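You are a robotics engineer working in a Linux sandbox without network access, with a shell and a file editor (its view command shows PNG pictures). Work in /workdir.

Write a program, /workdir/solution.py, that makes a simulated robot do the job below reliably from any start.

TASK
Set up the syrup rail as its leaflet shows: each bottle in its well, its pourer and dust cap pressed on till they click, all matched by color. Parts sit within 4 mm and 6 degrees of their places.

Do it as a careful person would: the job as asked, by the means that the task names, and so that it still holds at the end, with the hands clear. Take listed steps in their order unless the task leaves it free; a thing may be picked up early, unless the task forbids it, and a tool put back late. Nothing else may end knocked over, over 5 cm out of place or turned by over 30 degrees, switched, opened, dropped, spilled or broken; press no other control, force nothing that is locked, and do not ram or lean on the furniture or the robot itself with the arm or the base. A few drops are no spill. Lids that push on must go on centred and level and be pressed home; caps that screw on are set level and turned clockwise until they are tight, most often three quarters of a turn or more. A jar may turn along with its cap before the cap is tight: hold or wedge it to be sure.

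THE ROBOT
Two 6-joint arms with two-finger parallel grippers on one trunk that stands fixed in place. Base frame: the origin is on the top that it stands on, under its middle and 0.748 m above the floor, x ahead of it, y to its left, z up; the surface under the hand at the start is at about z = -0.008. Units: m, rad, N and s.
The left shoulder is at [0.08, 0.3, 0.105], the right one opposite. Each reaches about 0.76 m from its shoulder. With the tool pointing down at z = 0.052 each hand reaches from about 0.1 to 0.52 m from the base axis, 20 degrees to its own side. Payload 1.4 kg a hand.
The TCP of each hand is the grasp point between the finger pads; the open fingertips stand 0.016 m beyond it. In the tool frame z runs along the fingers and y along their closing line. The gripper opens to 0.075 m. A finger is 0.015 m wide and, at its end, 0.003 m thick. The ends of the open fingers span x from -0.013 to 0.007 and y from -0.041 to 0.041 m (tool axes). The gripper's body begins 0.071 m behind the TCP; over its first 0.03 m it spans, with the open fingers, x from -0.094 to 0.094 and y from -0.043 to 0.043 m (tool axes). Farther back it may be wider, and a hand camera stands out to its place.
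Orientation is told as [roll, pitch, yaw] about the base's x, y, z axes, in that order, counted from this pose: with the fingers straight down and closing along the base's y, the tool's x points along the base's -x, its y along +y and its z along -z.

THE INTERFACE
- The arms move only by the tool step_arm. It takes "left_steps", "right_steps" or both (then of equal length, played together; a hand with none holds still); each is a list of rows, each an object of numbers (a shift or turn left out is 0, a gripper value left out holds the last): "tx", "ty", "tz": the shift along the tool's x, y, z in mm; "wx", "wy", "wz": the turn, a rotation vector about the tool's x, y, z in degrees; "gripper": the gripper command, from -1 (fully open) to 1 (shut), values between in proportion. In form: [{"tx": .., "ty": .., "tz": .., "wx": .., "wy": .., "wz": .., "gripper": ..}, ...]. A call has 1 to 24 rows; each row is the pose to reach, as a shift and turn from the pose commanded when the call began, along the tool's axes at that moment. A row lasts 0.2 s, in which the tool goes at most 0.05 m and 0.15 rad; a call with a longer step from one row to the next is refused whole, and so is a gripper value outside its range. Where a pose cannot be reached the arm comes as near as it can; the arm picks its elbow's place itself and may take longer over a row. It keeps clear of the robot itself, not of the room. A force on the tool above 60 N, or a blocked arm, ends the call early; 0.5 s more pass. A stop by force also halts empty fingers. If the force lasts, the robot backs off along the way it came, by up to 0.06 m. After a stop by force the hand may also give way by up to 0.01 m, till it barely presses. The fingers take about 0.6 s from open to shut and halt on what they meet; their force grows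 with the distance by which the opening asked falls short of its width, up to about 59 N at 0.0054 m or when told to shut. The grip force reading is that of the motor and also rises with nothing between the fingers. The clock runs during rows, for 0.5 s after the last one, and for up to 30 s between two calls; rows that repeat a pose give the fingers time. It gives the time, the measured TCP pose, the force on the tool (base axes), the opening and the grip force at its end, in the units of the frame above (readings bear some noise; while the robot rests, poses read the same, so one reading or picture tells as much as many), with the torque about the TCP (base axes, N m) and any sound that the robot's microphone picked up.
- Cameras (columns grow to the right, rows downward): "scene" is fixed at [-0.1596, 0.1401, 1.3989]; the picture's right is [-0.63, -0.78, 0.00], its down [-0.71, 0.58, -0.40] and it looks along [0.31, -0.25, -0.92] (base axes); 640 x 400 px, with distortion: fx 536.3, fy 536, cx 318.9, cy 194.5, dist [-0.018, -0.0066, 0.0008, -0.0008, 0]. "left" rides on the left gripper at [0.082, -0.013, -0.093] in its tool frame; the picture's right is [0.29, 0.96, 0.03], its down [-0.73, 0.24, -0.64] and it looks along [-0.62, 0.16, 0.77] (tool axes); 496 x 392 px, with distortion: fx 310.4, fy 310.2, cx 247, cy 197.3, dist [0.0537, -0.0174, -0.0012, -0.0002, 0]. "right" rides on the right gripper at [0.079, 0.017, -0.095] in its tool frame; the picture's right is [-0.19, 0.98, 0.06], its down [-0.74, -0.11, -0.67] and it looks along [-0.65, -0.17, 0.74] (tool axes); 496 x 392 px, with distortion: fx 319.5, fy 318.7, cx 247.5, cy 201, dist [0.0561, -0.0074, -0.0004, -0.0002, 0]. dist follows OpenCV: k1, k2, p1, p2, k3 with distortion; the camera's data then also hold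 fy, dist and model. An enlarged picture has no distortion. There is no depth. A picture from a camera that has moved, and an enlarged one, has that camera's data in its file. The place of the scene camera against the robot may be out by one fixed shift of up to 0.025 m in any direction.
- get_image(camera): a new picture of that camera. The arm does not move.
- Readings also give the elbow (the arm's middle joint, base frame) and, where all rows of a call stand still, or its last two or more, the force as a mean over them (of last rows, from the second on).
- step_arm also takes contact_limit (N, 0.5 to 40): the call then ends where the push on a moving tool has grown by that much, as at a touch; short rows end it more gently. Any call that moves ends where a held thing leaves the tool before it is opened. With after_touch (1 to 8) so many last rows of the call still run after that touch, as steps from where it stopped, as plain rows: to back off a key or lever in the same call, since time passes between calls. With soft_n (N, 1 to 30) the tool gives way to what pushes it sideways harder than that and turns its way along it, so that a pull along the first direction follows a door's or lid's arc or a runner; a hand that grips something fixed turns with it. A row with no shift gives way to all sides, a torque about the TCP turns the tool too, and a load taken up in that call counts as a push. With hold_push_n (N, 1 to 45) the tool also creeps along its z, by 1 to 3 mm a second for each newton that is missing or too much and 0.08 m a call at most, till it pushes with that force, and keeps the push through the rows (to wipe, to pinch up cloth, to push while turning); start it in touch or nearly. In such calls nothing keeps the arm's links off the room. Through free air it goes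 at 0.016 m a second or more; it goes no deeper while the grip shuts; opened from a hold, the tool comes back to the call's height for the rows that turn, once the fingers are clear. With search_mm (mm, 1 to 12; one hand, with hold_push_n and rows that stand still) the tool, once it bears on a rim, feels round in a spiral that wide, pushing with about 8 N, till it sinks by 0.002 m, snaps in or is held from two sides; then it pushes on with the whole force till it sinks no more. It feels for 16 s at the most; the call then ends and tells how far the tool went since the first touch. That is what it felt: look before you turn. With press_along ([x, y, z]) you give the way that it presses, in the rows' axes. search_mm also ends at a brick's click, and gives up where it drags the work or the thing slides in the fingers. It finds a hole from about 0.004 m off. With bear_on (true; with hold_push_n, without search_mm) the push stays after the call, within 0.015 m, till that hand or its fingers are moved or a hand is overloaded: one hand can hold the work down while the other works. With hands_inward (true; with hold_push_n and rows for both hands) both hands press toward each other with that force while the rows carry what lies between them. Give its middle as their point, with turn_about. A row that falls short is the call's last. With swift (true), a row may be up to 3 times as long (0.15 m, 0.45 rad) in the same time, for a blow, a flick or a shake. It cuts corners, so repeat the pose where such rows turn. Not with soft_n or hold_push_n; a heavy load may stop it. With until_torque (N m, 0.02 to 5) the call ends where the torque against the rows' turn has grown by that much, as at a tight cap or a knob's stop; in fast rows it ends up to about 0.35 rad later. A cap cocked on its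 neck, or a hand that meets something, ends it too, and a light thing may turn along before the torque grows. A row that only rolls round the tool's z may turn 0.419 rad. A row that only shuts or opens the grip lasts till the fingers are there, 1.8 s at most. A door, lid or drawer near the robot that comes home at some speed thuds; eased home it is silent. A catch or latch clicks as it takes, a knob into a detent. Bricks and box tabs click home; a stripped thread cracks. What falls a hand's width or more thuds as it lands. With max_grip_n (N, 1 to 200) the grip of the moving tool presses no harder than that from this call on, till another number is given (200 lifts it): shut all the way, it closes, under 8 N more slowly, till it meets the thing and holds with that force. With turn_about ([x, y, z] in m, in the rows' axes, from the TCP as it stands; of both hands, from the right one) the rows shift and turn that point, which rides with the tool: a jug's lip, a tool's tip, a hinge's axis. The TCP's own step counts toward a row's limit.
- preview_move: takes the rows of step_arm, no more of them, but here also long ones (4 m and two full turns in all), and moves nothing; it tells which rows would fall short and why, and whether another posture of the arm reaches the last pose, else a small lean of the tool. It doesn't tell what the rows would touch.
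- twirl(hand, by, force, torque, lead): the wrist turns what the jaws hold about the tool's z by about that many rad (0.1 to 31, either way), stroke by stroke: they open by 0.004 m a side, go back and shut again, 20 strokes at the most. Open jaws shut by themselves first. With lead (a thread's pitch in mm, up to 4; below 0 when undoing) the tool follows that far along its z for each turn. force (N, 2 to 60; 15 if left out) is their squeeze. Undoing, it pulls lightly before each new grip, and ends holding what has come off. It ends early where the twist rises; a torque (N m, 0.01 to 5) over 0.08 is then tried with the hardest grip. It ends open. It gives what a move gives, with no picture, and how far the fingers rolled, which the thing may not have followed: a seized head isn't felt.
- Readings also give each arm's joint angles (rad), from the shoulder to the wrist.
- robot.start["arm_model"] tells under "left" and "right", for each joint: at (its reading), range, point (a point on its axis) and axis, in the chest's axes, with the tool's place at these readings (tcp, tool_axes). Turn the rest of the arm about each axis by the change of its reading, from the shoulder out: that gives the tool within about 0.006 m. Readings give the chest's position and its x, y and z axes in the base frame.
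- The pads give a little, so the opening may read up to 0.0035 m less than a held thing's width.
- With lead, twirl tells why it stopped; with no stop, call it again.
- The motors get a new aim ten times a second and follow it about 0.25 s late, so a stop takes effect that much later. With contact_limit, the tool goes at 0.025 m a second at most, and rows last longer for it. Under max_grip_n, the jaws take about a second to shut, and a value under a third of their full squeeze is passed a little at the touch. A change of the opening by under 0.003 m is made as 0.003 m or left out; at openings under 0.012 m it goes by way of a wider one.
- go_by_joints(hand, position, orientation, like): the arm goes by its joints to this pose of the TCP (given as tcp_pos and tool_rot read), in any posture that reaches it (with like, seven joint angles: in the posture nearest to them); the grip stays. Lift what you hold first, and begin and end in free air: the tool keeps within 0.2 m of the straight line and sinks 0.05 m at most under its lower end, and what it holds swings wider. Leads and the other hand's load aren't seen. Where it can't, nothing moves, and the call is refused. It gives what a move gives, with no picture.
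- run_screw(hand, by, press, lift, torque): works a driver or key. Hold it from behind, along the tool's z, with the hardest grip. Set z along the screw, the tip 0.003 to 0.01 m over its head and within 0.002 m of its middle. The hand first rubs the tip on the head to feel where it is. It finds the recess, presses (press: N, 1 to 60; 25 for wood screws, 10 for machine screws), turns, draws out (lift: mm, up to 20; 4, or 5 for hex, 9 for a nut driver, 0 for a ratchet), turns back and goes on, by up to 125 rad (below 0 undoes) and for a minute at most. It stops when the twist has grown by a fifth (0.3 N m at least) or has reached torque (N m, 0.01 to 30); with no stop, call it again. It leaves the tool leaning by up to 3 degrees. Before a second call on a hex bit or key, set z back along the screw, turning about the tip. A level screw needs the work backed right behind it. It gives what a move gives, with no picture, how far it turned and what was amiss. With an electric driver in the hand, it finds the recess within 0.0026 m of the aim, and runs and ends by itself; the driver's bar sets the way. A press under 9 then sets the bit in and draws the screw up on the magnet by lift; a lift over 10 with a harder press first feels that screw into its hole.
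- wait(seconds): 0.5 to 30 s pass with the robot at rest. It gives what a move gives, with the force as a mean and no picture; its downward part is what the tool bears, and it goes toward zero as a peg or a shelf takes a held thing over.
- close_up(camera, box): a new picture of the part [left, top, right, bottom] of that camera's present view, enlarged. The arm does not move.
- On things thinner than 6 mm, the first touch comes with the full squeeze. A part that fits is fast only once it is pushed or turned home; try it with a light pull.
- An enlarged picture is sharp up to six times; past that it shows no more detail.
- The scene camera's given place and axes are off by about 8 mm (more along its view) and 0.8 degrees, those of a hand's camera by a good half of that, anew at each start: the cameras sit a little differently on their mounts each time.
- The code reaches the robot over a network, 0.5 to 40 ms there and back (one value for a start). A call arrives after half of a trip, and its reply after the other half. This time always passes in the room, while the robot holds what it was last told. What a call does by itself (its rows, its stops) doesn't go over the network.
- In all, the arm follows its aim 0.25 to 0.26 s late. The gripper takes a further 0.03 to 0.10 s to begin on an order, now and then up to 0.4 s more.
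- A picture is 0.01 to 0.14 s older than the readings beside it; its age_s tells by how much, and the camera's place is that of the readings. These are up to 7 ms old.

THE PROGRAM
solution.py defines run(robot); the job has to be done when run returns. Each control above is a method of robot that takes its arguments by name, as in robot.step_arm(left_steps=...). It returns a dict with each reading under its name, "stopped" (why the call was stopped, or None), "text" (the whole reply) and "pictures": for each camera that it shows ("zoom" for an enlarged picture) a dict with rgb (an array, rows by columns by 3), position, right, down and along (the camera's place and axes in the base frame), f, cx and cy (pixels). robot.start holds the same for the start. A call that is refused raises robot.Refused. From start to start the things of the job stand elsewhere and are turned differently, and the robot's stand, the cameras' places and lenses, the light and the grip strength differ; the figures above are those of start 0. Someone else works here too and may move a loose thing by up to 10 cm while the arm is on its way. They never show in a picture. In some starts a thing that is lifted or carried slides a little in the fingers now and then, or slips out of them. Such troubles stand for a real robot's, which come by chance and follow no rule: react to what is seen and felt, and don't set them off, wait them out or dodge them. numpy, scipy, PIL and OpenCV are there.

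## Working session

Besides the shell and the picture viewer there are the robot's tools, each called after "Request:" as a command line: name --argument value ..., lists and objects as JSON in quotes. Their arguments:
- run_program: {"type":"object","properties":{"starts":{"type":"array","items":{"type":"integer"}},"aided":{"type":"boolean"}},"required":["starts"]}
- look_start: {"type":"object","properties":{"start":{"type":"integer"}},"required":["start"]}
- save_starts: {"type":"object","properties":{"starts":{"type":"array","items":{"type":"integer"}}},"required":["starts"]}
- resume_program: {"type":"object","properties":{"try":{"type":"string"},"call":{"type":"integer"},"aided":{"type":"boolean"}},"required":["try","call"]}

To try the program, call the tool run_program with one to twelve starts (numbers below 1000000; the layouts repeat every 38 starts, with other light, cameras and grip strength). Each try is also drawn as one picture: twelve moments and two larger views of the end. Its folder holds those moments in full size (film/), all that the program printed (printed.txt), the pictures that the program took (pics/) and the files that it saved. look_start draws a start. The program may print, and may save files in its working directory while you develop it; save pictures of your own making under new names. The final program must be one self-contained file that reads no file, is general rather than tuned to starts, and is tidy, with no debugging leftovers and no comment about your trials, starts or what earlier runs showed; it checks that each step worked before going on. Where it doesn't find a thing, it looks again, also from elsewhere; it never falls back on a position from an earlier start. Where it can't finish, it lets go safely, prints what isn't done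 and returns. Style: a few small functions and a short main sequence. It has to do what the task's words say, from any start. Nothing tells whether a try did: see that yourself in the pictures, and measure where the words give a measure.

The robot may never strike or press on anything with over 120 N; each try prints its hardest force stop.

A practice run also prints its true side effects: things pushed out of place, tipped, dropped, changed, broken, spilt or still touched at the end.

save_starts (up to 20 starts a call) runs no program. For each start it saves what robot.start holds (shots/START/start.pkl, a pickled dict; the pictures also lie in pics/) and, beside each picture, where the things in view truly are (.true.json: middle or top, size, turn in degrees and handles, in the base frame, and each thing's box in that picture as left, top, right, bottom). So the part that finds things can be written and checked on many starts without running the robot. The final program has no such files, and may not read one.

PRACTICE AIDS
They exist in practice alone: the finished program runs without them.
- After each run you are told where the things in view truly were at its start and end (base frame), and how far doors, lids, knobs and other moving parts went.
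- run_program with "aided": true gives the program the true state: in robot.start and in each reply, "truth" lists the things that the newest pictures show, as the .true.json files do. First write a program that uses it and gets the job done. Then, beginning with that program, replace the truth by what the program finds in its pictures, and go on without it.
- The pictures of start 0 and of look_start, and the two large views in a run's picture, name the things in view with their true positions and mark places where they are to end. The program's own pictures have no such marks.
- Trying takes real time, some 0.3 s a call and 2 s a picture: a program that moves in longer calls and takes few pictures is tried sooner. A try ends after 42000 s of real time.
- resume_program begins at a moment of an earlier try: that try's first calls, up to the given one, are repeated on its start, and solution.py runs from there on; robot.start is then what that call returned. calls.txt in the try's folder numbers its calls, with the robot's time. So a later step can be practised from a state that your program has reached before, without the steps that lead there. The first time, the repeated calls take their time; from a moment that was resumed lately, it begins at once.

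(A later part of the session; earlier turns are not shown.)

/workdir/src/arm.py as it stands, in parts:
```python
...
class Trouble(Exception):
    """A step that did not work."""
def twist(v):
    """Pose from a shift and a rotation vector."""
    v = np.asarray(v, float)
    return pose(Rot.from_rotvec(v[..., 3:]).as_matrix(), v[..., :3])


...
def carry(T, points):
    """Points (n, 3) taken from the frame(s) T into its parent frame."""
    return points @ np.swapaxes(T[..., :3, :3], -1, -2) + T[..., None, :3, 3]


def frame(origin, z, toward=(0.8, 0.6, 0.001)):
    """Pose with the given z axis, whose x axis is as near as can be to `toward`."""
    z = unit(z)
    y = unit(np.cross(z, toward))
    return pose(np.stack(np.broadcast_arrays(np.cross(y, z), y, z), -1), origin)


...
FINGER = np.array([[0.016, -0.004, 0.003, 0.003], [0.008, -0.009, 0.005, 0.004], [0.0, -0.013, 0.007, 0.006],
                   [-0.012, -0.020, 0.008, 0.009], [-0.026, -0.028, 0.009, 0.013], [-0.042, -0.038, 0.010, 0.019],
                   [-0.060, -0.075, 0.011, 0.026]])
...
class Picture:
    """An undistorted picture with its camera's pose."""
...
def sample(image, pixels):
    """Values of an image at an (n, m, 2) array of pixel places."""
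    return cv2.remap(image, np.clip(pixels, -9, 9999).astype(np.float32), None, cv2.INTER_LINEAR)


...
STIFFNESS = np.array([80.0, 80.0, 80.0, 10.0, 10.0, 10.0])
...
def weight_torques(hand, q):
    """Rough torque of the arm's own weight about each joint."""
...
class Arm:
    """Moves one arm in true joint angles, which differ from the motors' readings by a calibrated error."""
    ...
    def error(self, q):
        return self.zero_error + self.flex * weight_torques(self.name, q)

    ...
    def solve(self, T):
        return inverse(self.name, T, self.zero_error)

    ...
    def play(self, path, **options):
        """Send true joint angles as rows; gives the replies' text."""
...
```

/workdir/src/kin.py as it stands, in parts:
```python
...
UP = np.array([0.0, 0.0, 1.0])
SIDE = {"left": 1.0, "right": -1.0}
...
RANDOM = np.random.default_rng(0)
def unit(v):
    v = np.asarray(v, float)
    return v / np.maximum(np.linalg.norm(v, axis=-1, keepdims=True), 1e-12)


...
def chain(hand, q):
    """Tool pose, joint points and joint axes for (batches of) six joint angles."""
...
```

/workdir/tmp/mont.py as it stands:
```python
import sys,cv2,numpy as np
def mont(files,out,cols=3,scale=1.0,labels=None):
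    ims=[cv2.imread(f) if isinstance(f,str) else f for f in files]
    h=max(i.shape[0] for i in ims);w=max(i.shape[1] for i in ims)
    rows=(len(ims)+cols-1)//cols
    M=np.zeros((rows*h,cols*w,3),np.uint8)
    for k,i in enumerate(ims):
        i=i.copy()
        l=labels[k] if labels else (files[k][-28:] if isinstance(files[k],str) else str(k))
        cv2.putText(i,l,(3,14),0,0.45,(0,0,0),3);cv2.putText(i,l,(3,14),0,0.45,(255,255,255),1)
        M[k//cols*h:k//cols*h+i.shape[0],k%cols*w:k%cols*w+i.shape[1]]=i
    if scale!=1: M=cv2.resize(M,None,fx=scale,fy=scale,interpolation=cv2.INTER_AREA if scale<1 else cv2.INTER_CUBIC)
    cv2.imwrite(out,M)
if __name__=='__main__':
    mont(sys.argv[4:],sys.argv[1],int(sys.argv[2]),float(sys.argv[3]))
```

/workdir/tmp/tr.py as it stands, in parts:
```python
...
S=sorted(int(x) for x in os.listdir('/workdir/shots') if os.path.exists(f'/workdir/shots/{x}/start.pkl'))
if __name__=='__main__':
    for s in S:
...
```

Request:
run_program --starts '[6,20,16]' --aided true

```text
start 6: the program ran to its end; ended at 165 s after 155 calls; force stops 0; side effects: none; picture: runs/008_start6/film.png
truly, at the start (base frame, m): syrup rail middle [0.335, 0.078, 0.017], turned 178.0 degrees; mint bottle middle [0.293, 0.202, 0.073], turned -164.0 degrees; grenadine bottle middle [0.234, 0.45, 0.016], turned -165.0 degrees; honey bottle middle [0.399, 0.213, 0.073], turned 145.0 degrees; curacao bottle middle [0.434, 0.349, 0.073], turned 156.0 degrees; green pourer middle [0.491, -0.363, 0.016], turned -36.0 degrees; green dust cap middle [0.31, -0.338, 0.009], turned -167.0 degrees; red pourer middle [0.374, -0.251, 0.016], turned 41.0 degrees; yellow pourer middle [0.502, -0.427, 0.016], turned -7.0 degrees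; yellow dust cap middle [0.252, -0.297, 0.006], turned 179.0 degrees; blue pourer middle [0.481, -0.305, 0.019], turned -104.0 degrees; blue dust cap middle [0.258, -0.371, 0.0], turned -174.0 degrees; syrup bottle board middle [0.34, 0.26, 0.001], turned -84.0 degrees; pourer board middle [0.382, -0.352, 0.008], turned -77.0 degrees; syrup rail leaflet middle [0.608, -0.006, 0.116], turned -85.0 degrees; green t-shirt middle [0.591, -0.674, 0.034], its own corners (two of the hem, then the upper outer ends) [[0.452, -0.643, -0.006], [0.59, -0.656, -0.006], [0.513, -0.758, -0.005], [0.515, -0.602, -0.006]], the middle of its top edge [0.731, -0.67, 0.002], 13% lying open
truly, at the end (base frame, m): syrup rail middle [0.335, 0.078, 0.017], turned 178.0 degrees; mint bottle middle [0.293, 0.202, 0.073], turned -164.0 degrees; grenadine bottle middle [0.234, 0.45, 0.016], turned -165.0 degrees; honey bottle middle [0.399, 0.213, 0.073], turned 145.0 degrees; curacao bottle middle [0.434, 0.349, 0.073], turned 156.0 degrees; green pourer middle [0.491, -0.363, 0.016], turned -36.0 degrees; green dust cap middle [0.31, -0.338, 0.009], turned -167.0 degrees; red pourer middle [0.374, -0.251, 0.016], turned 41.0 degrees; red dust cap middle [0.28, -0.435, 0.005], turned -137.0 degrees; yellow pourer middle [0.502, -0.427, 0.016], turned -7.0 degrees; yellow dust cap middle [0.252, -0.297, 0.006], turned 179.0 degrees; blue pourer middle [0.481, -0.305, 0.019], turned -104.0 degrees; blue dust cap middle [0.258, -0.371, 0.0], turned -174.0 degrees; pourer board middle [0.382, -0.352, 0.008], turned -77.0 degrees; syrup bottle board middle [0.34, 0.26, 0.001], turned -84.0 degrees; folded green t-shirt middle [0.189, -0.678, 0.021]

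start 20: the program ran to its end; ended at 166 s after 155 calls; force stops 0; side effects: none; picture: runs/008_start20/film.png
truly, at the start (base frame, m): syrup rail middle [0.308, -0.145, 0.014], turned 99.0 degrees; mint bottle middle [0.35, 0.148, 0.07], turned -124.0 degrees; grenadine bottle middle [0.276, 0.19, 0.07], turned 130.0 degrees; honey bottle middle [0.123, 0.097, 0.014], turned 93.0 degrees; curacao bottle middle [0.403, 0.249, 0.07], turned 34.0 degrees; green pourer middle [0.423, -0.489, 0.013], turned -125.0 degrees; green dust cap middle [0.27, -0.424, 0.006], turned -85.0 degrees; red pourer middle [0.42, -0.386, 0.035], turned -117.0 degrees; red dust cap middle [0.239, -0.519, 0.006], turned -79.0 degrees; yellow pourer middle [0.388, -0.6, 0.013], turned 112.0 degrees; yellow dust cap middle [0.283, -0.335, 0.006], turned -53.0 degrees; blue pourer middle [0.453, -0.392, 0.013], turned -134.0 degrees; blue dust cap middle [0.298, -0.47, 0.006], turned 127.0 degrees; syrup bottle board middle [0.333, 0.141, -0.001], turned -86.0 degrees; pourer board middle [0.352, -0.468, 0.005], turned -100.0 degrees; folded green t-shirt middle [0.182, -0.775, 0.019]
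truly, at the end (base frame, m): syrup rail middle [0.308, -0.145, 0.014], turned 99.0 degrees; mint bottle middle [0.35, 0.148, 0.07], turned -124.0 degrees; grenadine bottle middle [0.276, 0.19, 0.07], turned 130.0 degrees; honey bottle middle [0.123, 0.097, 0.014], turned 93.0 degrees; curacao bottle middle [0.403, 0.249, 0.07], turned 34.0 degrees; green pourer middle [0.423, -0.489, 0.013], turned -125.0 degrees; green dust cap middle [0.27, -0.424, 0.006], turned -85.0 degrees; red pourer middle [0.42, -0.386, 0.035], turned -117.0 degrees; yellow pourer middle [0.388, -0.6, 0.013], turned 112.0 degrees; yellow dust cap middle [0.283, -0.335, 0.006], turned -53.0 degrees; blue pourer middle [0.453, -0.392, 0.013], turned -134.0 degrees; pourer board middle [0.352, -0.468, 0.005], turned -100.0 degrees; syrup bottle board middle [0.333, 0.141, -0.001], turned -86.0 degrees; folded green t-shirt middle [0.182, -0.775, 0.019]; folded green t-shirt middle [0.188, -0.77, 0.0]

start 16: the program ran to its end; ended at 167 s after 155 calls; force stops 0; side effects: none; picture: runs/008_start16/film.png
truly, at the start (base frame, m): syrup rail middle [0.28, -0.149, 0.018], turned -89.0 degrees; mint bottle middle [0.439, 0.022, 0.042], turned -90.0 degrees; grenadine bottle middle [0.119, 0.099, 0.018], turned 93.0 degrees; honey bottle middle [0.236, 0.072, 0.071], turned -100.0 degrees; curacao bottle middle [0.395, 0.305, 0.018], turned -3.0 degrees; green pourer middle [0.324, -0.49, 0.037], turned -158.0 degrees; green dust cap middle [0.289, -0.405, 0.011], turned -121.0 degrees; red pourer middle [0.378, -0.344, 0.017], turned -170.0 degrees; red dust cap middle [0.178, -0.575, 0.003], turned -24.0 degrees; yellow pourer middle [0.372, -0.549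, 0.018], turned 164.0 degrees; yellow dust cap middle [0.232, -0.371, 0.011], turned 48.0 degrees; blue pourer middle [0.389, -0.429, 0.017], turned 32.0 degrees; blue dust cap middle [0.176, -0.513, 0.003], turned 17.0 degrees; syrup rail leaflet middle [0.557, -0.162, 0.128], turned -94.0 degrees; pourer board middle [0.302, -0.452, 0.01], turned -96.0 degrees; syrup bottle board middle [0.289, 0.118, 0.004], turned -94.0 degrees
truly, at the end (base frame, m): syrup rail middle [0.28, -0.149, 0.018], turned -89.0 degrees; mint bottle middle [0.439, 0.022, 0.042], turned -90.0 degrees; grenadine bottle middle [0.119, 0.099, 0.018], turned 93.0 degrees; honey bottle middle [0.236, 0.072, 0.071], turned -100.0 degrees; curacao bottle middle [0.395, 0.305, 0.018], turned -3.0 degrees; green pourer middle [0.324, -0.49, 0.037], turned -158.0 degrees; green dust cap middle [0.289, -0.405, 0.011], turned -121.0 degrees; red pourer middle [0.378, -0.344, 0.017], turned -170.0 degrees; red dust cap middle [0.178, -0.575, 0.003], turned -24.0 degrees; yellow pourer middle [0.372, -0.549, 0.018], turned 164.0 degrees; yellow dust cap middle [0.232, -0.371, 0.011], turned 48.0 degrees; blue pourer middle [0.389, -0.429, 0.017], turned 32.0 degrees; blue dust cap middle [0.176, -0.513, 0.003], turned 17.0 degrees; pourer board middle [0.302, -0.452, 0.01], turned -96.0 degrees; syrup bottle board middle [0.289, 0.118, 0.004], turned -94.0 degrees; syrup rail leaflet middle [0.557, -0.162, 0.128], turned -94.0 degrees
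```

```bash
cd /workdir; head -24 runs/008_start6/printed.txt | cut -c1-100; tail -2 runs/008_start6/printed.txt | cut -c1-100; ls -l --time-style=full-iso runs/008*/log.pkl; python3 - <<'E'
import sys,pickle; sys.path[:0]=['tmp']
from mont import *
d=pickle.load(open('runs/008_start6/log.pkl','rb'))
mont([p['rgb'][...,::-1] for p in d['sweep']],'tmp/a.png',4)
E
```

```text
82 [-0.06 -0.2   0.98] 10.4 13
146 [-0.35 -0.13  0.93] 13.0 15
96 [-0.37  0.    0.93] 16.0 18
4 [ 0.03 -0.16  0.99] 21.4 22
131 [-0.19  0.29  0.94] 24.0 25
32 [0.22 0.05 0.97] 26.3 27
197
1 [ 2.7 -8.2  9.  -2.2  7.   4.9] 31.4 31
0 [  2.3  10.9 -18.4  30.9  12.   -2.2] 33.0 33
1 [-0.1 -3.8 13.2 -7.2  0.9 -4.1] 38.2 37
0 [-10.2   6.3 -15.9  15.3 -18.8   9.6] 39.7 39
1 [ 2.9  0.9  6.4 -7.5  0.5  2.6] 45.1 42
0 [ -2.7 -13.8   7.6  -7.1 -18.6  10.9] 46.6 45
1 [ 7.2 -2.   3.   4.1  4.9  5.3] 52.1 48
0 [ -7.   -7.6  15.   -9.1 -18.1   9.9] 53.6 51
1 [ 3.4  4.4  9.9 -0.4  2.7  2.2] 58.4 54
0 [  4.6  18.2 -10.2 -14.4  21.   12.3] 60.2 57
1 [-0.8  2.  -3.   3.9 -1.  -0.5] 65.4 60
0 [  6.   13.6 -23.7  24.1  10.8  10.1] 66.8 63
1 [ 0.8 -2.4  1.6 -1.   3.5 -4.6] 71.9 66
0 [-11.7   6.2  -6.6 -26.  -23.7  -0.3] 73.6 69
1 [ 3.1 -2.7 -4.7 -0.6  9.1 -7.3] 78.6 72
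0 [  3.2  -3.  -29.7  23.3  16.  -10.7] 82.8 77
73 [-0.02  0.06  1.  ] 88.9 82
0 [ -5.9   0.6  -8.4   6.8 -16.3   1.4] 161.0 146
                                                                                                    
-rw-r--r-- 1 agent agent 34992941 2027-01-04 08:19:58.537471230 +0000 runs/008_start16/log.pkl
-rw-r--r-- 1 agent agent 34993274 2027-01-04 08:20:00.845471314 +0000 runs/008_start20/log.pkl
-rw-r--r-- 1 agent agent 34993557 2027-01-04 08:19:52.413471006 +0000 runs/008_start6/log.pkl
```

View /workdir/tmp/a.png

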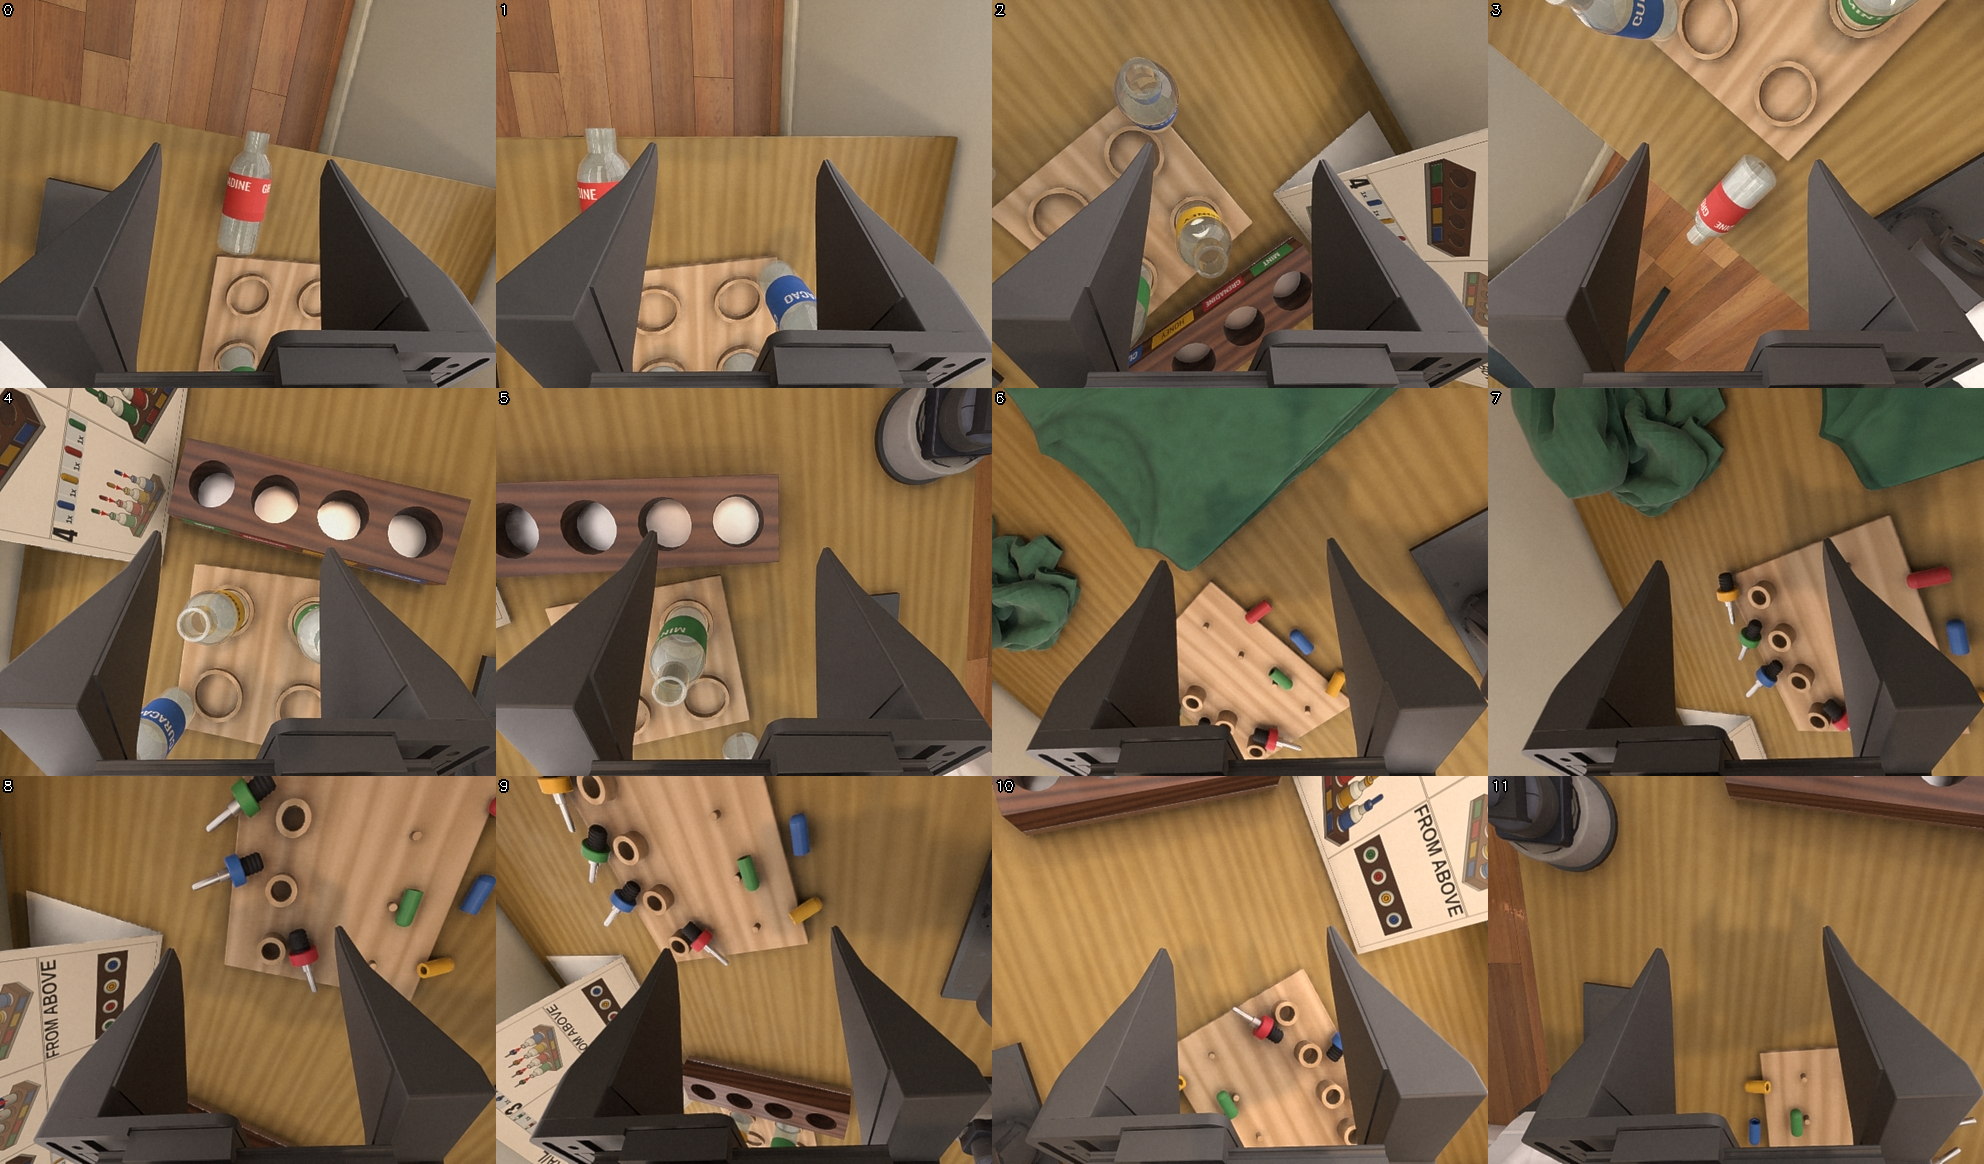

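```bash
cd /workdir; cat > tmp/common.py <<'E'
import sys,pickle,glob,time,types,os
sys.path[:0]=['/workdir/tmp']
os.environ.setdefault('OMP_NUM_THREADS','1');os.environ.setdefault('OPENBLAS_NUM_THREADS','1')
from mont import mont
for _f in ['kin','arm','calib','shapes','see','room','plan','job']:
    _p=f'/workdir/src/{_f}.py'
    if os.path.exists(_p): exec(compile(open(_p).read(),_p,'exec'))
np.set_printoptions(precision=2,suppress=True,linewidth=220)
def P(d):
    p=Picture.__new__(Picture); p.__dict__.update(d); p.__dict__.setdefault('hand','scene'); return p
def load(run):
    d=pickle.load(open(run+'/log.pkl','rb'))
    for k in('scene','sweep','cal'): d[k]=[P(x) for x in d[k]]
    arms={}
    for h in SIDE:
        a=Arm.__new__(Arm); a.name=h; a.told_mount=a.mount=d['mount'][h]; a.zero_error=np.zeros(6); a.flex=np.zeros(6); arms[h]=a
        if 'arms' in d: a.__dict__.update(d['arms'][h])
    d['arms']=arms
    return d
def bgr(p): return np.ascontiguousarray(p.rgb[...,::-1])
def dots(im,uv,c=(0,255,0),r=1):
    for u in np.asarray(uv).reshape(-1,2):
        if abs(u).max()<5000: cv2.circle(im,(int(u[0]*16+.5),int(u[1]*16+.5)),int(r*16),c,-1,cv2.LINE_AA,4)
    return im
E
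cat > src/calib.py <<'E'


# ---------------------------------------------------------------- calibration on the leaflet's print

def finger_corners(width, side):
    return np.array([[x, side * (width / 2 + y), z] for z, low, high, thick in FINGER for x in (low, high) for y in (0, thick)])


def clear_of_fingers(picture, mount, margin):
    """Mask of the pixels of a hand's picture that its own gripper does not cover."""
    covered = np.zeros(picture.rgb.shape[:2], np.uint8)
    T = picture.T @ np.linalg.inv(mount)
    blocks = [finger_corners(picture.width, side)[i:i + 8] for side in (-1, 1) for i in range(0, 4 * len(FINGER) - 4, 4)]
    blocks.append(np.array(list(itertools.product((-0.1, 0.012), (-0.07, 0.07), (-0.058, -0.075)))))
    for corners in blocks:
        grown = (corners[:, None] + margin * np.r_[np.eye(3), -np.eye(3)]).reshape(-1, 3)
        outline = np.clip(picture.pixels(carry(T, grown)), -20000, 20000)
        cv2.fillConvexPoly(covered, cv2.convexHull(np.round(outline).astype(np.int32)), 1)
    return covered == 0


def print_features(picture, sheet, mask):
    """SIFT features of the picture as seen square to the sheet: their pixels and descriptors."""
    u, v = np.meshgrid(np.arange(-0.36, 0.36, 0.0009), np.arange(-0.25, 0.25, 0.0009))
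    pixels = picture.pixels(sheet[:3, 3] + u[..., None] * sheet[:3, 0] + v[..., None] * sheet[:3, 1])
    grey = sample(cv2.cvtColor(picture.rgb, cv2.COLOR_RGB2GRAY), pixels)
    inside = cv2.erode(sample(mask.astype(np.uint8), pixels), np.ones((9, 9), np.uint8))
    points, descriptors = cv2.SIFT_create(900, contrastThreshold=0.025).detectAndCompute(grey, inside)
    if len(points) < 30:
        return None
    return sample(pixels.astype(np.float32), np.array([[p.pt for p in points]]))[0], descriptors


def common_points(a, b):
    """Pixels of the same spots of one plane in two sets of features, (n, 2, 2)."""
    likeness = unit(a[1]).astype(np.float32) @ unit(b[1]).astype(np.float32).T
    best = likeness.argmax(1)
    second, first = np.partition(likeness, -2, axis=1)[:, -2:].T
    clear = (1 - first < 0.6 * (1 - second)) & (likeness.argmax(0)[best] == np.arange(len(best)))
    pairs = np.stack([a[0][clear], b[0][best[clear]]], 1)
    if len(pairs) < 25:
        return pairs[:0]
    return pairs[cv2.findHomography(pairs[:, 0], pairs[:, 1], cv2.RANSAC, 0.8)[1].ravel() > 0]


def match_prints(pictures, sheet, arms):
    """Picture numbers (n, 2) and viewing rays in camera axes (n, 2, 3) of spots seen twice."""
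    masks = [clear_of_fingers(p, arms[p.hand].mount, 0.005) if p.hand in arms else np.ones(p.rgb.shape[:2]) for p in pictures]
    features = [print_features(p, sheet, mask) for p, mask in zip(pictures, masks)]
    numbers, rays = [], []
    links = np.zeros(len(pictures))
    for i, j in RANDOM.permutation(list(itertools.combinations(range(len(pictures)), 2))):
        if features[i] and features[j] and min(links[i], links[j]) < 7:
            pairs = RANDOM.permutation(common_points(features[i], features[j]))[:30]
            if len(pairs) >= 22:
                links[[i, j]] += 1
                numbers += [(i, j)] * len(pairs)
                rays += list(np.stack([pictures[k].rays(pairs[:, n]) @ pictures[k].T[:3, :3] for n, k in enumerate((i, j))], 1))
    return np.array(numbers), np.array(rays), links > 1


def fingertips(pictures, mount):
    """Viewing rays (camera axes) of the two open fingertips: the ends of what stays dark in all pictures."""
    picture = pictures[0]
    lightest = np.sort([cv2.cvtColor(p.rgb, cv2.COLOR_RGB2GRAY) for p in pictures], 0)[-5:-1].mean(0).astype(np.float32)
    T = picture.T @ np.linalg.inv(mount)
    steps = np.arange(-60, 61) * 0.0002
    rays = []
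    for side in (-1, 1):
        tip = TIP * [1, side, 1]
        across = frame(tip, tip - mount[:3, 3], UP)
        points = tip - steps[:, None, None] * across[:3, 0] + steps[:, None] * across[:3, 1]
        patch = sample(lightest, picture.pixels(carry(T, points)))
        dark = patch < (np.percentile(patch[-20:], 8) + np.median(patch[:40])) / 2
        labels = cv2.connectedComponents(dark.astype(np.uint8))[1]
        finger = labels == 1 + np.argmax(np.bincount(labels[-1], minlength=2)[1:])
        row = np.argmax(finger.sum(1) >= 6)
        column = np.average(np.arange(len(steps)), weights=finger[row:row + 6].sum(0) + 1e-9)
        end = tip - steps[row] * across[:3, 0] + np.interp(column, np.arange(len(steps)), steps) * across[:3, 1]
        rays.append(unit(end - mount[:3, 3]) @ mount[:3, :3])
    return np.array(rays)


TIP = np.array([0.003, 0.0387, 0.016])
ARM_SPREAD = np.r_[0.02, 0.02, 0.02, 0.07, 0.07, 0.07, [0.003] * 3, [0.006] * 3, 0.002, 0.01]


def calibrate(pictures, sheet, arms):
    """Fit each arm's joint errors and camera mount so that all pictures agree on the sheet's print.

    Gives the printed spots (n, 3), the scene camera's pose, and the remaining misfit in rad."""
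    numbers, rays, linked = match_prints(pictures, sheet, arms)
    own = {name: [i for i, p in enumerate(pictures) if p.hand == name] for name in arms}
    if min(linked[i].sum() for i in own.values()) < 6:
        raise Trouble("the leaflet was seen too seldom")
    tips = {name: fingertips([pictures[i] for i in own[name]], arms[name].told_mount) for name in arms}
    readings = {name: np.array([pictures[i].reading for i in own[name]]) for name in arms}
    spread = np.r_[ARM_SPREAD, ARM_SPREAD, [0.02] * 3, [0.015] * 3, 0.1, 0.3, 0.3, np.tile(NOISE, len(pictures))]

    def spots(x):
        cameras = np.array([p.T for p in pictures]) @ twist(x[28:34])
        tip_miss = []
        for (name, arm), y in zip(arms.items(), x[:28].reshape(2, 14)):
            arm.zero_error, arm.mount, arm.flex = y[:6], arm.told_mount @ twist(y[6:12]), np.repeat(y[12:], 3) + FLEX
            q = readings[name] + arm.error(readings[name]) + x[37:].reshape(-1, 6)[own[name]]
            cameras[own[name]] = chain(name, q)[0] @ arm.mount
            tip_miss.append(np.cross(carry(np.linalg.inv(arm.mount), TIP * [[1, -1, 1], [1, 1, 1]]), tips[name]))
        plane = sheet @ twist([0, 0, *x[34:37], 0])
        local = (np.linalg.inv(plane) @ cameras)[numbers]
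        way = np.einsum("nkij,nkj->nki", local[..., :3, :3], rays)
        far = -local[..., 2, 3:] / way[..., 2:]
        on_plane = local[..., :3, 3] + far * way
        gain = np.abs(way[..., 2:] / far).min(1) / 0.0008
        return ((on_plane[:, 0] - on_plane[:, 1])[:, :2] * gain), np.ravel(tip_miss) / TIP_SD, carry(plane, on_plane.mean(1)), cameras

    def misfit(x):
        return np.concatenate([np.ravel(part) for part in spots(x * spread)[:2]])

    x = np.zeros(len(spread))
    for count, tolerance in [(37, t) for t in (300, 100, 30, 10, 10, 5, 5)] + [(len(x), t) for t in (5, 2)]:
        miss = misfit(x)
        J = np.array([misfit(x + step) - miss for step in 1e-3 * np.eye(len(x))[:count]]).T * 1e3
        change = np.zeros(count)
        for _ in range(3):
            weighted = J.T / (1 + ((miss + J @ change) / tolerance) ** 2)
            change = -np.linalg.solve(weighted @ J + np.eye(count), weighted @ miss + x[:count])
        x[:count] += change
    miss, tm, printed, cameras = spots(x * spread)
    DEBUG.update(x=x*spread, sd=np.sqrt(np.diag(np.linalg.inv(weighted @ J + np.eye(count))))*spread, tips=tips, tm=tm*TIP_SD, linked=linked, n=len(miss))
    return printed[np.abs(miss).max(1) < 3], cameras[0], np.median(np.abs(miss))
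DEBUG={}
TIP_SD=0.0004
NOISE=np.full(6,0.0015)
FLEX=np.zeros(6)
E
cat > tmp/c1.py <<'E'
from common import *
import common
common.TIP_SD=0.05
for run in sys.argv[1:]:
    d=load(run); t=time.time()
    y=d['truth']['syrup rail leaflet']['centre'][1]
    sheet=frame([.54,y,.12],[-.87,0,.5],[0,-1,0])
    pics=d['scene'][:1]+d['cal']
    pts,cam,m=calibrate(pics,sheet,d['arms']); D=DEBUG
    print(run,'t',time.time()-t,'miss',m,D['n'],D['linked'].sum(),D['linked'][0])
    k=np.r_[[57.3]*6,[1e3]*3,[57.3]*3,57.3,57.3]
    for i in(0,1): print(D['x'][14*i:14*i+14]*k);print('   sd',D['sd'][14*i:14*i+14]*k)
    print('scene',D['x'][28:34]*k[6:12],'nuis',D['x'][37:].reshape(-1,6).std(0)*1e3)
    n=np.linalg.svd(pts-pts.mean(0),full_matrices=False)[2][2]; n*=np.sign(n[2]); print('yaw',np.degrees(np.arctan2(n[0],-n[1])),'lean',np.degrees(np.arcsin(n[2])),pts.mean(0)*1e3,d['truth']['syrup rail leaflet'])
    for h,a in d['arms'].items():
        r=D['tips'][h]@a.mount[:3,:3].T; print(h,((a.mount[:3,3]+r*((.016-a.mount[2,3])/r[:,2:]))*1e3).ravel())
    N=D['x'][37:].reshape(-1,6)[1:]*1e3; E=np.array([p.command-p.reading for p in d['cal']])*1e3; G=np.array([weight_torques(p.hand,p.reading) for p in d['cal']])
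    print('corr err',np.array([np.corrcoef(N[:,j],E[:,j])[0,1] for j in range(6)]),'sign g',np.array([np.corrcoef(N[:,j],np.sign(G[:,j])+1e-6*G[:,j])[0,1] for j in range(1,6)]))
E
python3 tmp/c1.py runs/008_*
```

```text
runs/008_start16 t 4.391489505767822 miss 0.3148367149346477 4076 33 True
[-1.08 -0.06  0.33  2.03  2.27  0.13 -5.56  3.94  2.62 -0.14  0.29  0.48  0.05  0.5 ]
   sd [0.05 0.09 0.12 0.11 0.04 0.34 0.69 0.26 0.54 0.03 0.24 0.24 0.01 0.07]
[ 1.12  0.38 -0.08 -1.67 -2.37 -1.82  3.69  4.96  2.94  0.06 -0.09 -0.22  0.03 -0.19]
   sd [0.06 0.08 0.13 0.1  0.04 0.34 0.68 0.23 0.36 0.03 0.21 0.26 0.01 0.06]
scene [ 25.98 -16.89 -12.93  -1.01  -2.14  -0.27] nuis [2.4  2.33 1.71 2.47 1.51 1.82]
yaw -92.27689204020551 lean 30.871750477420303 [ 547.92 -161.21  138.56] {'name': 'syrup rail leaflet', 'centre': [0.557, -0.162, 0.128], 'size': [0.417, 0.191, 0.264], 'yaw': -94.0, 'tilt': 0, 'foot_top_z': [-0.004, 0.259]}
left [  5.46 -39.18  16.     5.71  38.97  16.  ]
right [  3.83 -39.61  16.     3.94  39.91  16.  ]
corr err [ 0.28 -0.2  -0.1  -0.13 -0.36 -0.54] sign g [-0.02 -0.07 -0.26  0.53 -0.09]
runs/008_start20 t 4.1345720291137695 miss 0.28801439746305507 4080 33 True
[-0.58  0.39  0.22  1.36 -0.53 -4.43 -0.21  0.3   1.59  0.24 -0.13 -0.06  0.04  0.45]
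   sd [0.04 0.09 0.14 0.11 0.05 0.33 0.74 0.24 0.49 0.04 0.23 0.23 0.01 0.07]
[ 0.93  0.44 -0.17  0.35  1.08  3.94 -1.97  0.74 -5.45 -0.02 -0.2  -0.08  0.06  0.18]
   sd [0.05 0.07 0.12 0.1  0.04 0.33 0.75 0.24 0.37 0.03 0.22 0.25 0.01 0.07]
scene [-11.4    0.53  -2.89  -0.54   0.09  -0.53] nuis [1.45 1.13 0.82 0.75 0.98 0.77]
yaw -85.55189459179834 lean 30.99835062649866 [ 565.53 -151.99  120.51] {'name': 'syrup rail leaflet', 'centre': [0.585, -0.13, 0.123], 'size': [0.419, 0.192, 0.264], 'yaw': -86.0, 'tilt': 0, 'foot_top_z': [-0.01, 0.255]}
left [  5.65 -38.41  16.     4.67  38.76  16.  ]
right [  4.87 -38.66  16.     5.35  38.69  16.  ]
corr err [-0.49 -0.3   0.01  0.2  -0.5  -0.58] sign g [ 0.43 -0.07 -0.51  0.58 -0.14]
runs/008_start6 t 4.352468729019165 miss 0.32671648681001164 4110 33 True
[-0.42  0.11 -0.35  2.92 -2.15 -4.56  4.36  3.42  3.99 -0.35 -0.46 -0.55  0.03  0.35]
   sd [0.05 0.08 0.13 0.11 0.04 0.34 0.69 0.26 0.52 0.03 0.22 0.25 0.01 0.06]
[-0.59  0.23 -0.49  3.95 -1.8   3.93  0.89  2.32 -5.18 -0.02 -0.07 -0.07  0.05  0.38]
   sd [0.05 0.08 0.12 0.1  0.04 0.33 0.77 0.22 0.48 0.03 0.23 0.24 0.01 0.07]
scene [  9.39 -11.1    4.45  -0.93   0.58   0.77] nuis [1.53 1.16 1.16 1.19 1.42 1.06]
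yaw -84.9973849265268 lean 30.69633955558948 [580.26  -3.78 128.39] {'name': 'syrup rail leaflet', 'centre': [0.608, -0.006, 0.116], 'size': [0.391, 0.179, 0.247], 'yaw': -85.0, 'tilt': 0, 'foot_top_z': [-0.007, 0.24]}
left [  4.06 -39.55  16.     3.95  39.54  16.  ]
right [  3.54 -39.97  16.     3.95  38.84  16.  ]
corr err [-0.23 -0.22 -0.12 -0.05 -0.04 -0.21] sign g [ 0.25 -0.41 -0.32  0.41  0.18]
```

```bash
cd /workdir; cat > tmp/c2.py <<'E'
from common import *
def prep(run):
    d=load(run)
    y=d['truth']['syrup rail leaflet']['centre'][1]
    sheet=frame([.54,y,.12],[-.87,0,.5],[0,-1,0]); pictures=d['cal']; arms=d['arms']
    numbers, rays, linked = match_prints(pictures, sheet, arms)
    for p in pictures: p.rgb=None
    return pictures,sheet,arms,numbers,rays,d['truth']['syrup rail leaflet']
def fit(data,feat,sd,noise=np.full(6,.001),x0=None):
    pictures,sheet,arms,numbers,rays,tr=data
    own = {name: [i for i, p in enumerate(pictures) if p.hand == name] for name in arms}
    Q=np.array([p.reading for p in pictures]); E=np.array([p.command-p.reading for p in pictures]); G=np.array([weight_torques(p.hand,p.reading) for p in pictures])
    F=np.array(feat(G,E,Q)); m=len(F); na=12+m; n0=2*na+3
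    A=np.r_[ARM_SPREAD[:12],sd]
    spread = np.r_[A,A, 0.1, 0.3, 0.3, np.tile(noise, len(pictures))]
    def cams(x):
        cameras=np.zeros((len(pictures),4,4))
        for (name, arm), y in zip(arms.items(), x[:2*na].reshape(2, na)):
            q=Q+y[:6]+np.tensordot(y[12:],F,1)+x[n0:].reshape(-1,6)
            cameras[own[name]] = chain(name, q[own[name]])[0] @ arm.told_mount @ twist(y[6:12])
        plane = sheet @ twist([0, 0, *x[n0-3:n0], 0])
        return np.linalg.inv(plane) @ cameras,plane
    def res(local):
        way = np.einsum("nkij,nkj->nki", local[..., :3, :3], rays)
        far = -local[..., 2, 3:] / way[..., 2:]
        on_plane = local[..., :3, 3] + far * way
        gain = np.abs(way[..., 2:] / far).min(1) / 0.0005
        return ((on_plane[:, 0] - on_plane[:, 1])[:, :2] * gain).ravel()
    x = np.zeros(len(spread)); N=len(pictures)
    for count, tol in [(n0, t) for t in (300, 100, 30, 10, 10, 5)] + [(len(x), t) for t in (10,5,3,2,2)]:
        C,plane=cams(x*spread); L=C[numbers]; miss=res(L); Jc=np.zeros((len(miss),N*6))
        for k in(0,1):
            for j in range(6):
                L2=L.copy(); L2[:,k]=L[:,k]@twist(np.eye(6)[j]*1e-6); Jc[np.arange(len(miss)),np.repeat(numbers[:,k],2)*6+j]=(res(L2)-miss)*1e6
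        Ci=np.linalg.inv(C); D=np.array([Ci@cams((x+s)*spread)[0] for s in 1e-3*np.eye(len(x))[:count]])
        B=np.stack([D[...,0,3],D[...,1,3],D[...,2,3],D[...,2,1],D[...,0,2],D[...,1,0]],-1).reshape(count,-1)*1e3
        W=Jc.T/(1+(miss/tol)**2); H=B@(W@Jc)@B.T+np.eye(count)
        x[:count]-=np.linalg.solve(H,B@(W@miss)+x[:count])
    C,plane=cams(x*spread); miss=res(C[numbers])
    cost=(4*np.log1p((miss/2)**2)).sum()+x@x+np.linalg.slogdet(H)[1]
    y=x*spread; n=plane[:3,2]
    return cost,y[:2*na].reshape(2,na),y[n0:].reshape(-1,6),np.degrees([np.arctan2(n[0],-n[1]),np.arcsin(n[2])])-[tr['yaw'],0]
big=np.array([1,1,1,0,0,0.]);sm=1-big
tau=lambda G,E:G-STIFFNESS*E
models={
'flex':(lambda G,E,Q:[G*big,G*sm],[.002,.01]),
'flex tau':(lambda G,E,Q:[tau(G,E)*big,tau(G,E)*sm],[.002,.01]),
'tau+play.05':(lambda G,E,Q:[tau(G,E)*big,tau(G,E)*sm,np.tanh(tau(G,E)/.05)],[.002,.01,.004]),
'tau+play.2':(lambda G,E,Q:[tau(G,E)*big,tau(G,E)*sm,np.tanh(tau(G,E)/.2)],[.002,.01,.004]),
'G+playG':(lambda G,E,Q:[G*big,G*sm,np.tanh(G/.05)],[.002,.01,.004]),
'G+playG+E':(lambda G,E,Q:[G*big,G*sm,np.tanh(G/.05),np.tanh(-E/.004)*[1,0,0,0,1,1]],[.002,.01,.004,.004]),
'tau+play+gain':(lambda G,E,Q:[tau(G,E)*big,tau(G,E)*sm,np.tanh(tau(G,E)/.1)]+[(Q-Q.mean(0))*e for e in np.eye(6)],[.002,.01,.004]+[.005]*6),
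}
if __name__=='__main__':
  for run in sys.argv[1:]:
    data=prep(run); print(run)
    for k,(f,sd) in models.items():
        c,y,n,yl=fit(data,f,sd); print('%-14s %.0f'%(k,c),y[:,12:16].ravel()*1e3,n.std(0)*1e3,abs(n).max().round(4),yl)
E
python3 tmp/c2.py runs/008_*
```

```text
runs/008_start16
flex           7588 [ 0.93  9.05  0.49 -3.24] [2.43 2.28 1.84 2.6  1.45 1.89] 0.0102 [ 1.76 30.92]
flex tau       7581 [ 0.86  8.47  0.54 -0.78] [2.46 2.2  1.71 2.66 1.43 1.89] 0.0112 [ 1.76 30.98]
tau+play.05    7523 [ 0.86  6.05  1.62  0.49 -1.47  0.81] [2.26 2.22 1.72 2.54 1.29 1.85] 0.0107 [ 1.78 31.02]
tau+play.2     7519 [ 0.84  4.97  2.59  0.57 -0.52  0.13] [2.3  2.18 1.63 2.55 1.28 1.83] 0.011 [ 1.78 31.02]
G+playG        7548 [ 1.05  4.01  2.31  0.55 -2.81  0.17] [2.38 2.27 1.75 2.49 1.33 1.86] 0.01 [ 1.79 30.97]
G+playG+E      7517 [ 1.05  3.9   1.65  1.58  0.58 -2.95  0.02  0.93] [2.35 2.26 1.75 2.44 1.35 1.7 ] 0.0097 [ 1.81 30.98]
tau+play+gain  7445 [ 0.7   3.52  1.61 -2.74  1.08 -1.97  0.92  3.45] [2.1  2.07 1.45 2.31 1.34 1.73] 0.0093 [ 1.72 31.01]
runs/008_start20
flex           6629 [0.67 8.17 1.07 3.89] [1.45 1.21 0.82 0.81 1.09 0.84] 0.0034 [ 0.4  31.03]
flex tau       6582 [0.76 7.38 1.06 4.02] [1.31 1.11 0.74 0.79 0.93 0.61] 0.0033 [ 0.4  31.06]
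tau+play.05    6523 [0.73 5.62 1.59 0.94 3.63 1.04] [0.91 1.04 0.58 0.61 0.73 0.81] 0.0027 [ 0.41 31.13]
tau+play.2     6496 [0.69 5.24 2.52 0.83 3.3  1.74] [0.83 0.98 0.51 0.6  0.64 0.73] 0.0024 [ 0.42 31.15]
G+playG        6607 [0.74 6.41 1.32 1.04 3.37 1.07] [1.45 1.11 0.67 0.68 0.89 1.07] 0.0033 [ 0.41 31.1 ]
G+playG+E      6551 [0.69 5.98 1.12 1.97 1.01 3.3  1.03 0.95] [1.03 1.11 0.59 0.62 0.71 0.95] 0.0029 [ 0.4  31.13]
tau+play+gain  6530 [ 0.7   4.32  1.69 -0.34  0.65  5.09  1.54  0.05] [0.86 0.97 0.5  0.56 0.58 0.65] 0.0023 [ 0.44 31.15]
runs/008_start6
flex           7092 [0.56 6.56 0.83 6.4 ] [1.56 1.12 1.2  1.15 1.44 1.16] 0.0033 [ 0.02 30.7 ]
flex tau       7078 [0.74 5.57 0.9  5.16] [1.51 1.1  1.15 1.08 1.5  1.12] 0.0033 [ 0.02 30.71]
tau+play.05    7044 [0.69 4.55 1.36 0.78 4.68 0.87] [1.21 1.1  1.12 1.07 1.37 1.16] 0.0034 [ 0.03 30.78]
tau+play.2     7044 [0.65 4.32 1.89 0.74 4.47 1.17] [1.24 1.1  1.13 1.07 1.34 1.15] 0.0033 [ 0.03 30.79]
G+playG        7077 [0.64 5.38 0.95 0.83 5.13 1.15] [1.56 1.08 1.1  1.11 1.3  1.16] 0.0034 [ 0.02 30.75]
G+playG+E      7070 [0.62 5.47 0.75 1.09 0.84 5.06 1.14 0.3 ] [1.42 1.07 1.09 1.1  1.34 1.11] 0.0033 [ 0.02 30.77]
tau+play+gain  6918 [-0.08  1.17  2.24 -0.51  0.26  1.37  1.38  0.54] [0.92 0.9  0.75 0.92 1.05 1.09] 0.0036 [ 0.08 30.91]
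```

```bash
cd /workdir; cat > tmp/c3.py <<'E'
from c2 import *
base=lambda G,E,Q:[tau(G,E)*big,tau(G,E)*sm,np.tanh(tau(G,E)/.2)]
for run in sys.argv[1:]:
    data=prep(run); print(run)
    for k,(f,sd) in {'b':(base,[.002,.01,.004]),'gain':(lambda G,E,Q:base(G,E,Q)+[(Q-Q.mean(0))*e for e in np.eye(6)],[.002,.01,.004]+[.01]*6),
       'sin1':(lambda G,E,Q:base(G,E,Q)+[f(Q)*e for f in(np.sin,np.cos) for e in np.eye(6)],[.002,.01,.004]+[.01]*12),
       'sin2':(lambda G,E,Q:base(G,E,Q)+[f(2*Q)*e for f in(np.sin,np.cos) for e in np.eye(6)],[.002,.01,.004]+[.005]*12),
       }.items():
        c,y,n,yl=fit(data,f,sd); print('%-14s %.0f'%(k,c),n.std(0)*1e3,abs(n).max().round(4),yl); print(y[:,12:]*1e3)
        if k=='b' and '16' in run:
            for a,p in zip(n,data[0]): print(p.hand[0],(a*1e3).round(0),p.reading.round(1))
E
python3 tmp/c3.py runs/008_*
```

```text
runs/008_start16
b              7519 [2.3  2.18 1.63 2.55 1.28 1.83] 0.011 [ 1.78 31.02]
[[ 0.84  4.97  2.59]
 [ 0.57 -0.52  0.13]]
l [ 1.  0.  0. -0. -1.  1.] [ 1.1 -0.6  2.1  0.7  2.1 -1.3]
l [-1. -0.  0.  1.  0. -0.] [ 1.3 -0.2  2.3 -0.2  2.6 -1.7]
l [ 1.  2. -2. -1. -0. -1.] [ 1.   0.5  1.3  0.4  2.  -1.9]
l [-3. -2.  0.  2. -0.  1.] [ 1.5  0.4  0.9  1.4  2.7 -1.7]
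l [ 2.  1.  0. -0. -0. -1.] [0.8 0.6 0.7 1.1 1.6 0. ]
l [ 2.  0.  0.  0. -1. -0.] [ 0.6 -0.3  1.6  1.   1.2  0.3]
l [-0.  1.  0.  0.  1. -1.] [0.2 0.4 0.9 1.4 0.6 0.6]
l [-1.  0.  1. -0.  2. -1.] [ 0.1 -0.   1.6  1.   0.5  0.2]
l [ 1.  1. -0. -1.  1. -0.] [ 0.1 -0.2  2.1  0.3  0.4  1.2]
l [-2. -1.  0. -0.  1.  1.] [ 0.6 -0.7  2.4  0.1  1.2  1.2]
l [ 1.  1. -1. -1. -1. -0.] [0.8 0.2 1.6 0.4 1.6 1.7]
l [-1.  1. -1. -0. -1. -0.] [1.3 0.  1.7 0.4 2.3 1.5]
l [ 1. -1.  1. -0. -0.  3.] [ 1.4 -0.2  2.4 -0.4  2.5  1.7]
l [-1. -1. -0.  0. -1. -1.] [0.7 0.  1.1 1.2 1.2 1.9]
l [ 1. -1. -0.  1. -1.  1.] [1.3 0.5 0.7 1.4 2.2 1.9]
l [-0.  0.  1.  1.  0. -0.] [1.3 0.  1.7 0.9 2.5 0.1]
r [-1. -7. -4.  3.  2. -0.] [-0.2 -0.7  1.7  1.4  1.   1.8]
r [-1.  0.  1.  2. -1. -1.] [ 0.2 -0.1  1.7  0.8  1.6  1.8]
r [ 4.  0.  2.  1. -3.  1.] [0.6 0.3 1.1 1.4 2.1 1.9]
r [-0. -1.  1.  2.  1. -2.] [-0.1  0.1  1.1  1.4  1.1  1.4]
r [ 1.  2. -1. -1.  1.  1.] [-0.3  0.   1.9  0.5  0.6  1.2]
r [-2.  2. -2. -3. -2.  2.] [-0.8 -0.7  2.3  0.9  0.4  1.3]
r [ 2.  1.  0.  1. -0. -3.] [ 0.2 -0.6  2.4  0.2  1.5  1.7]
r [ -6.   8.   6. -11.   3.   5.] [ 0.9 -1.   2.   1.2  2.   1.9]
r [ 2. -3.  1.  7.  1.  2.] [ 1.3 -0.3  1.8  1.4  2.5  0.7]
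r [ 2. -1.  1.  1. -0. -1.] [0.6 0.  1.5 1.  2.2 0. ]
r [ 1. -0. -0.  2.  1. -1.] [ 0.2 -0.5  2.1  0.7  1.3 -0.7]
r [-3. -1. -2. -2. -1.  0.] [-0.6 -0.6  1.8  1.4  0.6 -0.1]
r [-3.  0. -1. -1.  1. -1.] [-0.3 -0.1  1.5  1.4  0.8 -1.7]
r [-2. -0.  0. -0. -2.  1.] [ 0.4  0.1  1.3  1.3  1.7 -1.7]
r [ 3.  1. -0.  0. -2.  2.] [ 1.1  0.1  1.5  1.4  2.6 -1.9]
r [ 5. -1. -3.  0.  0. -6.] [ 1.  -0.7  2.3  0.8  2.5 -1.6]
gain           7467 [2.13 2.04 1.4  2.33 1.37 1.77] 0.0094 [ 1.72 31.01]
[[ 0.64  3.26  2.02 -2.36  3.29  3.63  2.85 -3.02  0.14]
 [ 1.22 -1.57  0.42  3.46 -5.45 -3.72 -1.12 -0.33  0.59]]
sin1           7433 [2.05 1.86 1.31 2.2  1.19 1.74] 0.009 [ 1.72 30.98]
[[  0.61   3.28   2.1    1.2    4.09   0.42   0.03  -2.31   0.32   3.62  -2.09  -4.09  -5.08   2.69  -0.33]
 [  0.73  -2.33   1.23   5.32   7.68   4.68 -13.11   5.74   0.84   2.38 -34.15   1.51  -7.3   -0.12  -1.66]]
sin2           7444 [2.08 1.9  1.39 2.22 1.12 1.83] 0.009 [ 1.73 31.01]
[[  0.61   3.42   2.01   1.07   2.43  -2.54  -1.11   2.2   -0.09   0.83  -0.52  -0.39  -2.07   1.03  -0.54]
 [  0.41  -3.23   1.07   2.76   6.99   0.21  -4.37   0.92   0.16  -0.53 -10.13  -1.98   3.4   -1.41  -0.09]]
runs/008_start20
b              6496 [0.83 0.98 0.51 0.6  0.64 0.73] 0.0024 [ 0.42 31.15]
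[[0.69 5.24 2.52]
 [0.83 3.3  1.74]]
gain           6535 [0.81 0.94 0.46 0.59 0.56 0.62] 0.0021 [ 0.44 31.14]
[[ 0.66  4.36  2.24 -0.04  1.3   1.63  0.99 -1.9   0.41]
 [ 0.5   5.02  2.04  0.37  2.85  1.34  2.96  1.75  0.48]]
sin1           6557 [0.79 0.93 0.47 0.52 0.52 0.58] 0.002 [ 0.44 31.16]
[[ 0.64  4.07  2.21 -1.01  1.5  -3.26 -0.53  1.06  0.54 -1.08  6.5  -1.56 -1.13  2.59 -0.3 ]
 [ 0.58  4.59  2.18 -1.3   2.04 -1.21  7.17 -0.9   0.94 -3.65  1.99 -1.16  2.04 -1.57  0.06]]
sin2           6561 [0.79 0.93 0.49 0.53 0.56 0.6 ] 0.0023 [ 0.44 31.17]
[[ 0.57  3.92  2.09 -0.39  1.24 -0.95 -0.44  2.01 -0.6  -0.26  2.11  1.03 -0.08 -0.5  -0.44]
 [ 0.88  3.81  1.97 -0.73  0.01 -0.6   2.13 -0.48 -0.36 -0.95  0.66  0.99 -1.74  0.06  0.27]]
runs/008_start6
b              7044 [1.24 1.1  1.13 1.07 1.34 1.15] 0.0033 [ 0.03 30.79]
[[0.65 4.32 1.89]
 [0.74 4.47 1.17]]
gain           6925 [0.95 0.94 0.76 0.93 1.03 1.13] 0.0038 [ 0.08 30.92]
[[ -0.19   0.36   2.67  -0.39  -0.75 -11.8  -13.56  -3.2    0.45]
 [  0.24   0.81   1.54   0.49  -0.78  -7.66  -9.29  -3.38  -0.1 ]]
sin1           6938 [0.91 0.94 0.76 0.86 0.91 1.03] 0.0032 [ 0.1  30.93]
[[ -0.31  -0.02   2.51   0.28   0.19   1.6  -12.69   3.     0.51   2.16   0.38  12.85   8.01   4.37   1.23]
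 [  0.28   0.73   1.46  -0.41  -2.04  -5.96  -5.16  -1.99  -0.18  -1.49   4.83   9.88   9.48   4.3   -0.88]]
sin2           6942 [0.92 0.86 0.84 0.94 0.83 0.97] 0.0024 [ 0.09 30.92]
[[-0.39  0.4   2.26  0.65  1.05  7.32 -0.27  3.1  -0.8   0.99  0.12 -0.93  7.5  -1.24  0.53]
 [ 0.18  0.12  1.53 -0.69 -0.41  5.83  1.24  3.89 -0.99 -0.34  1.16  0.59  6.03  0.69 -0.59]]
```

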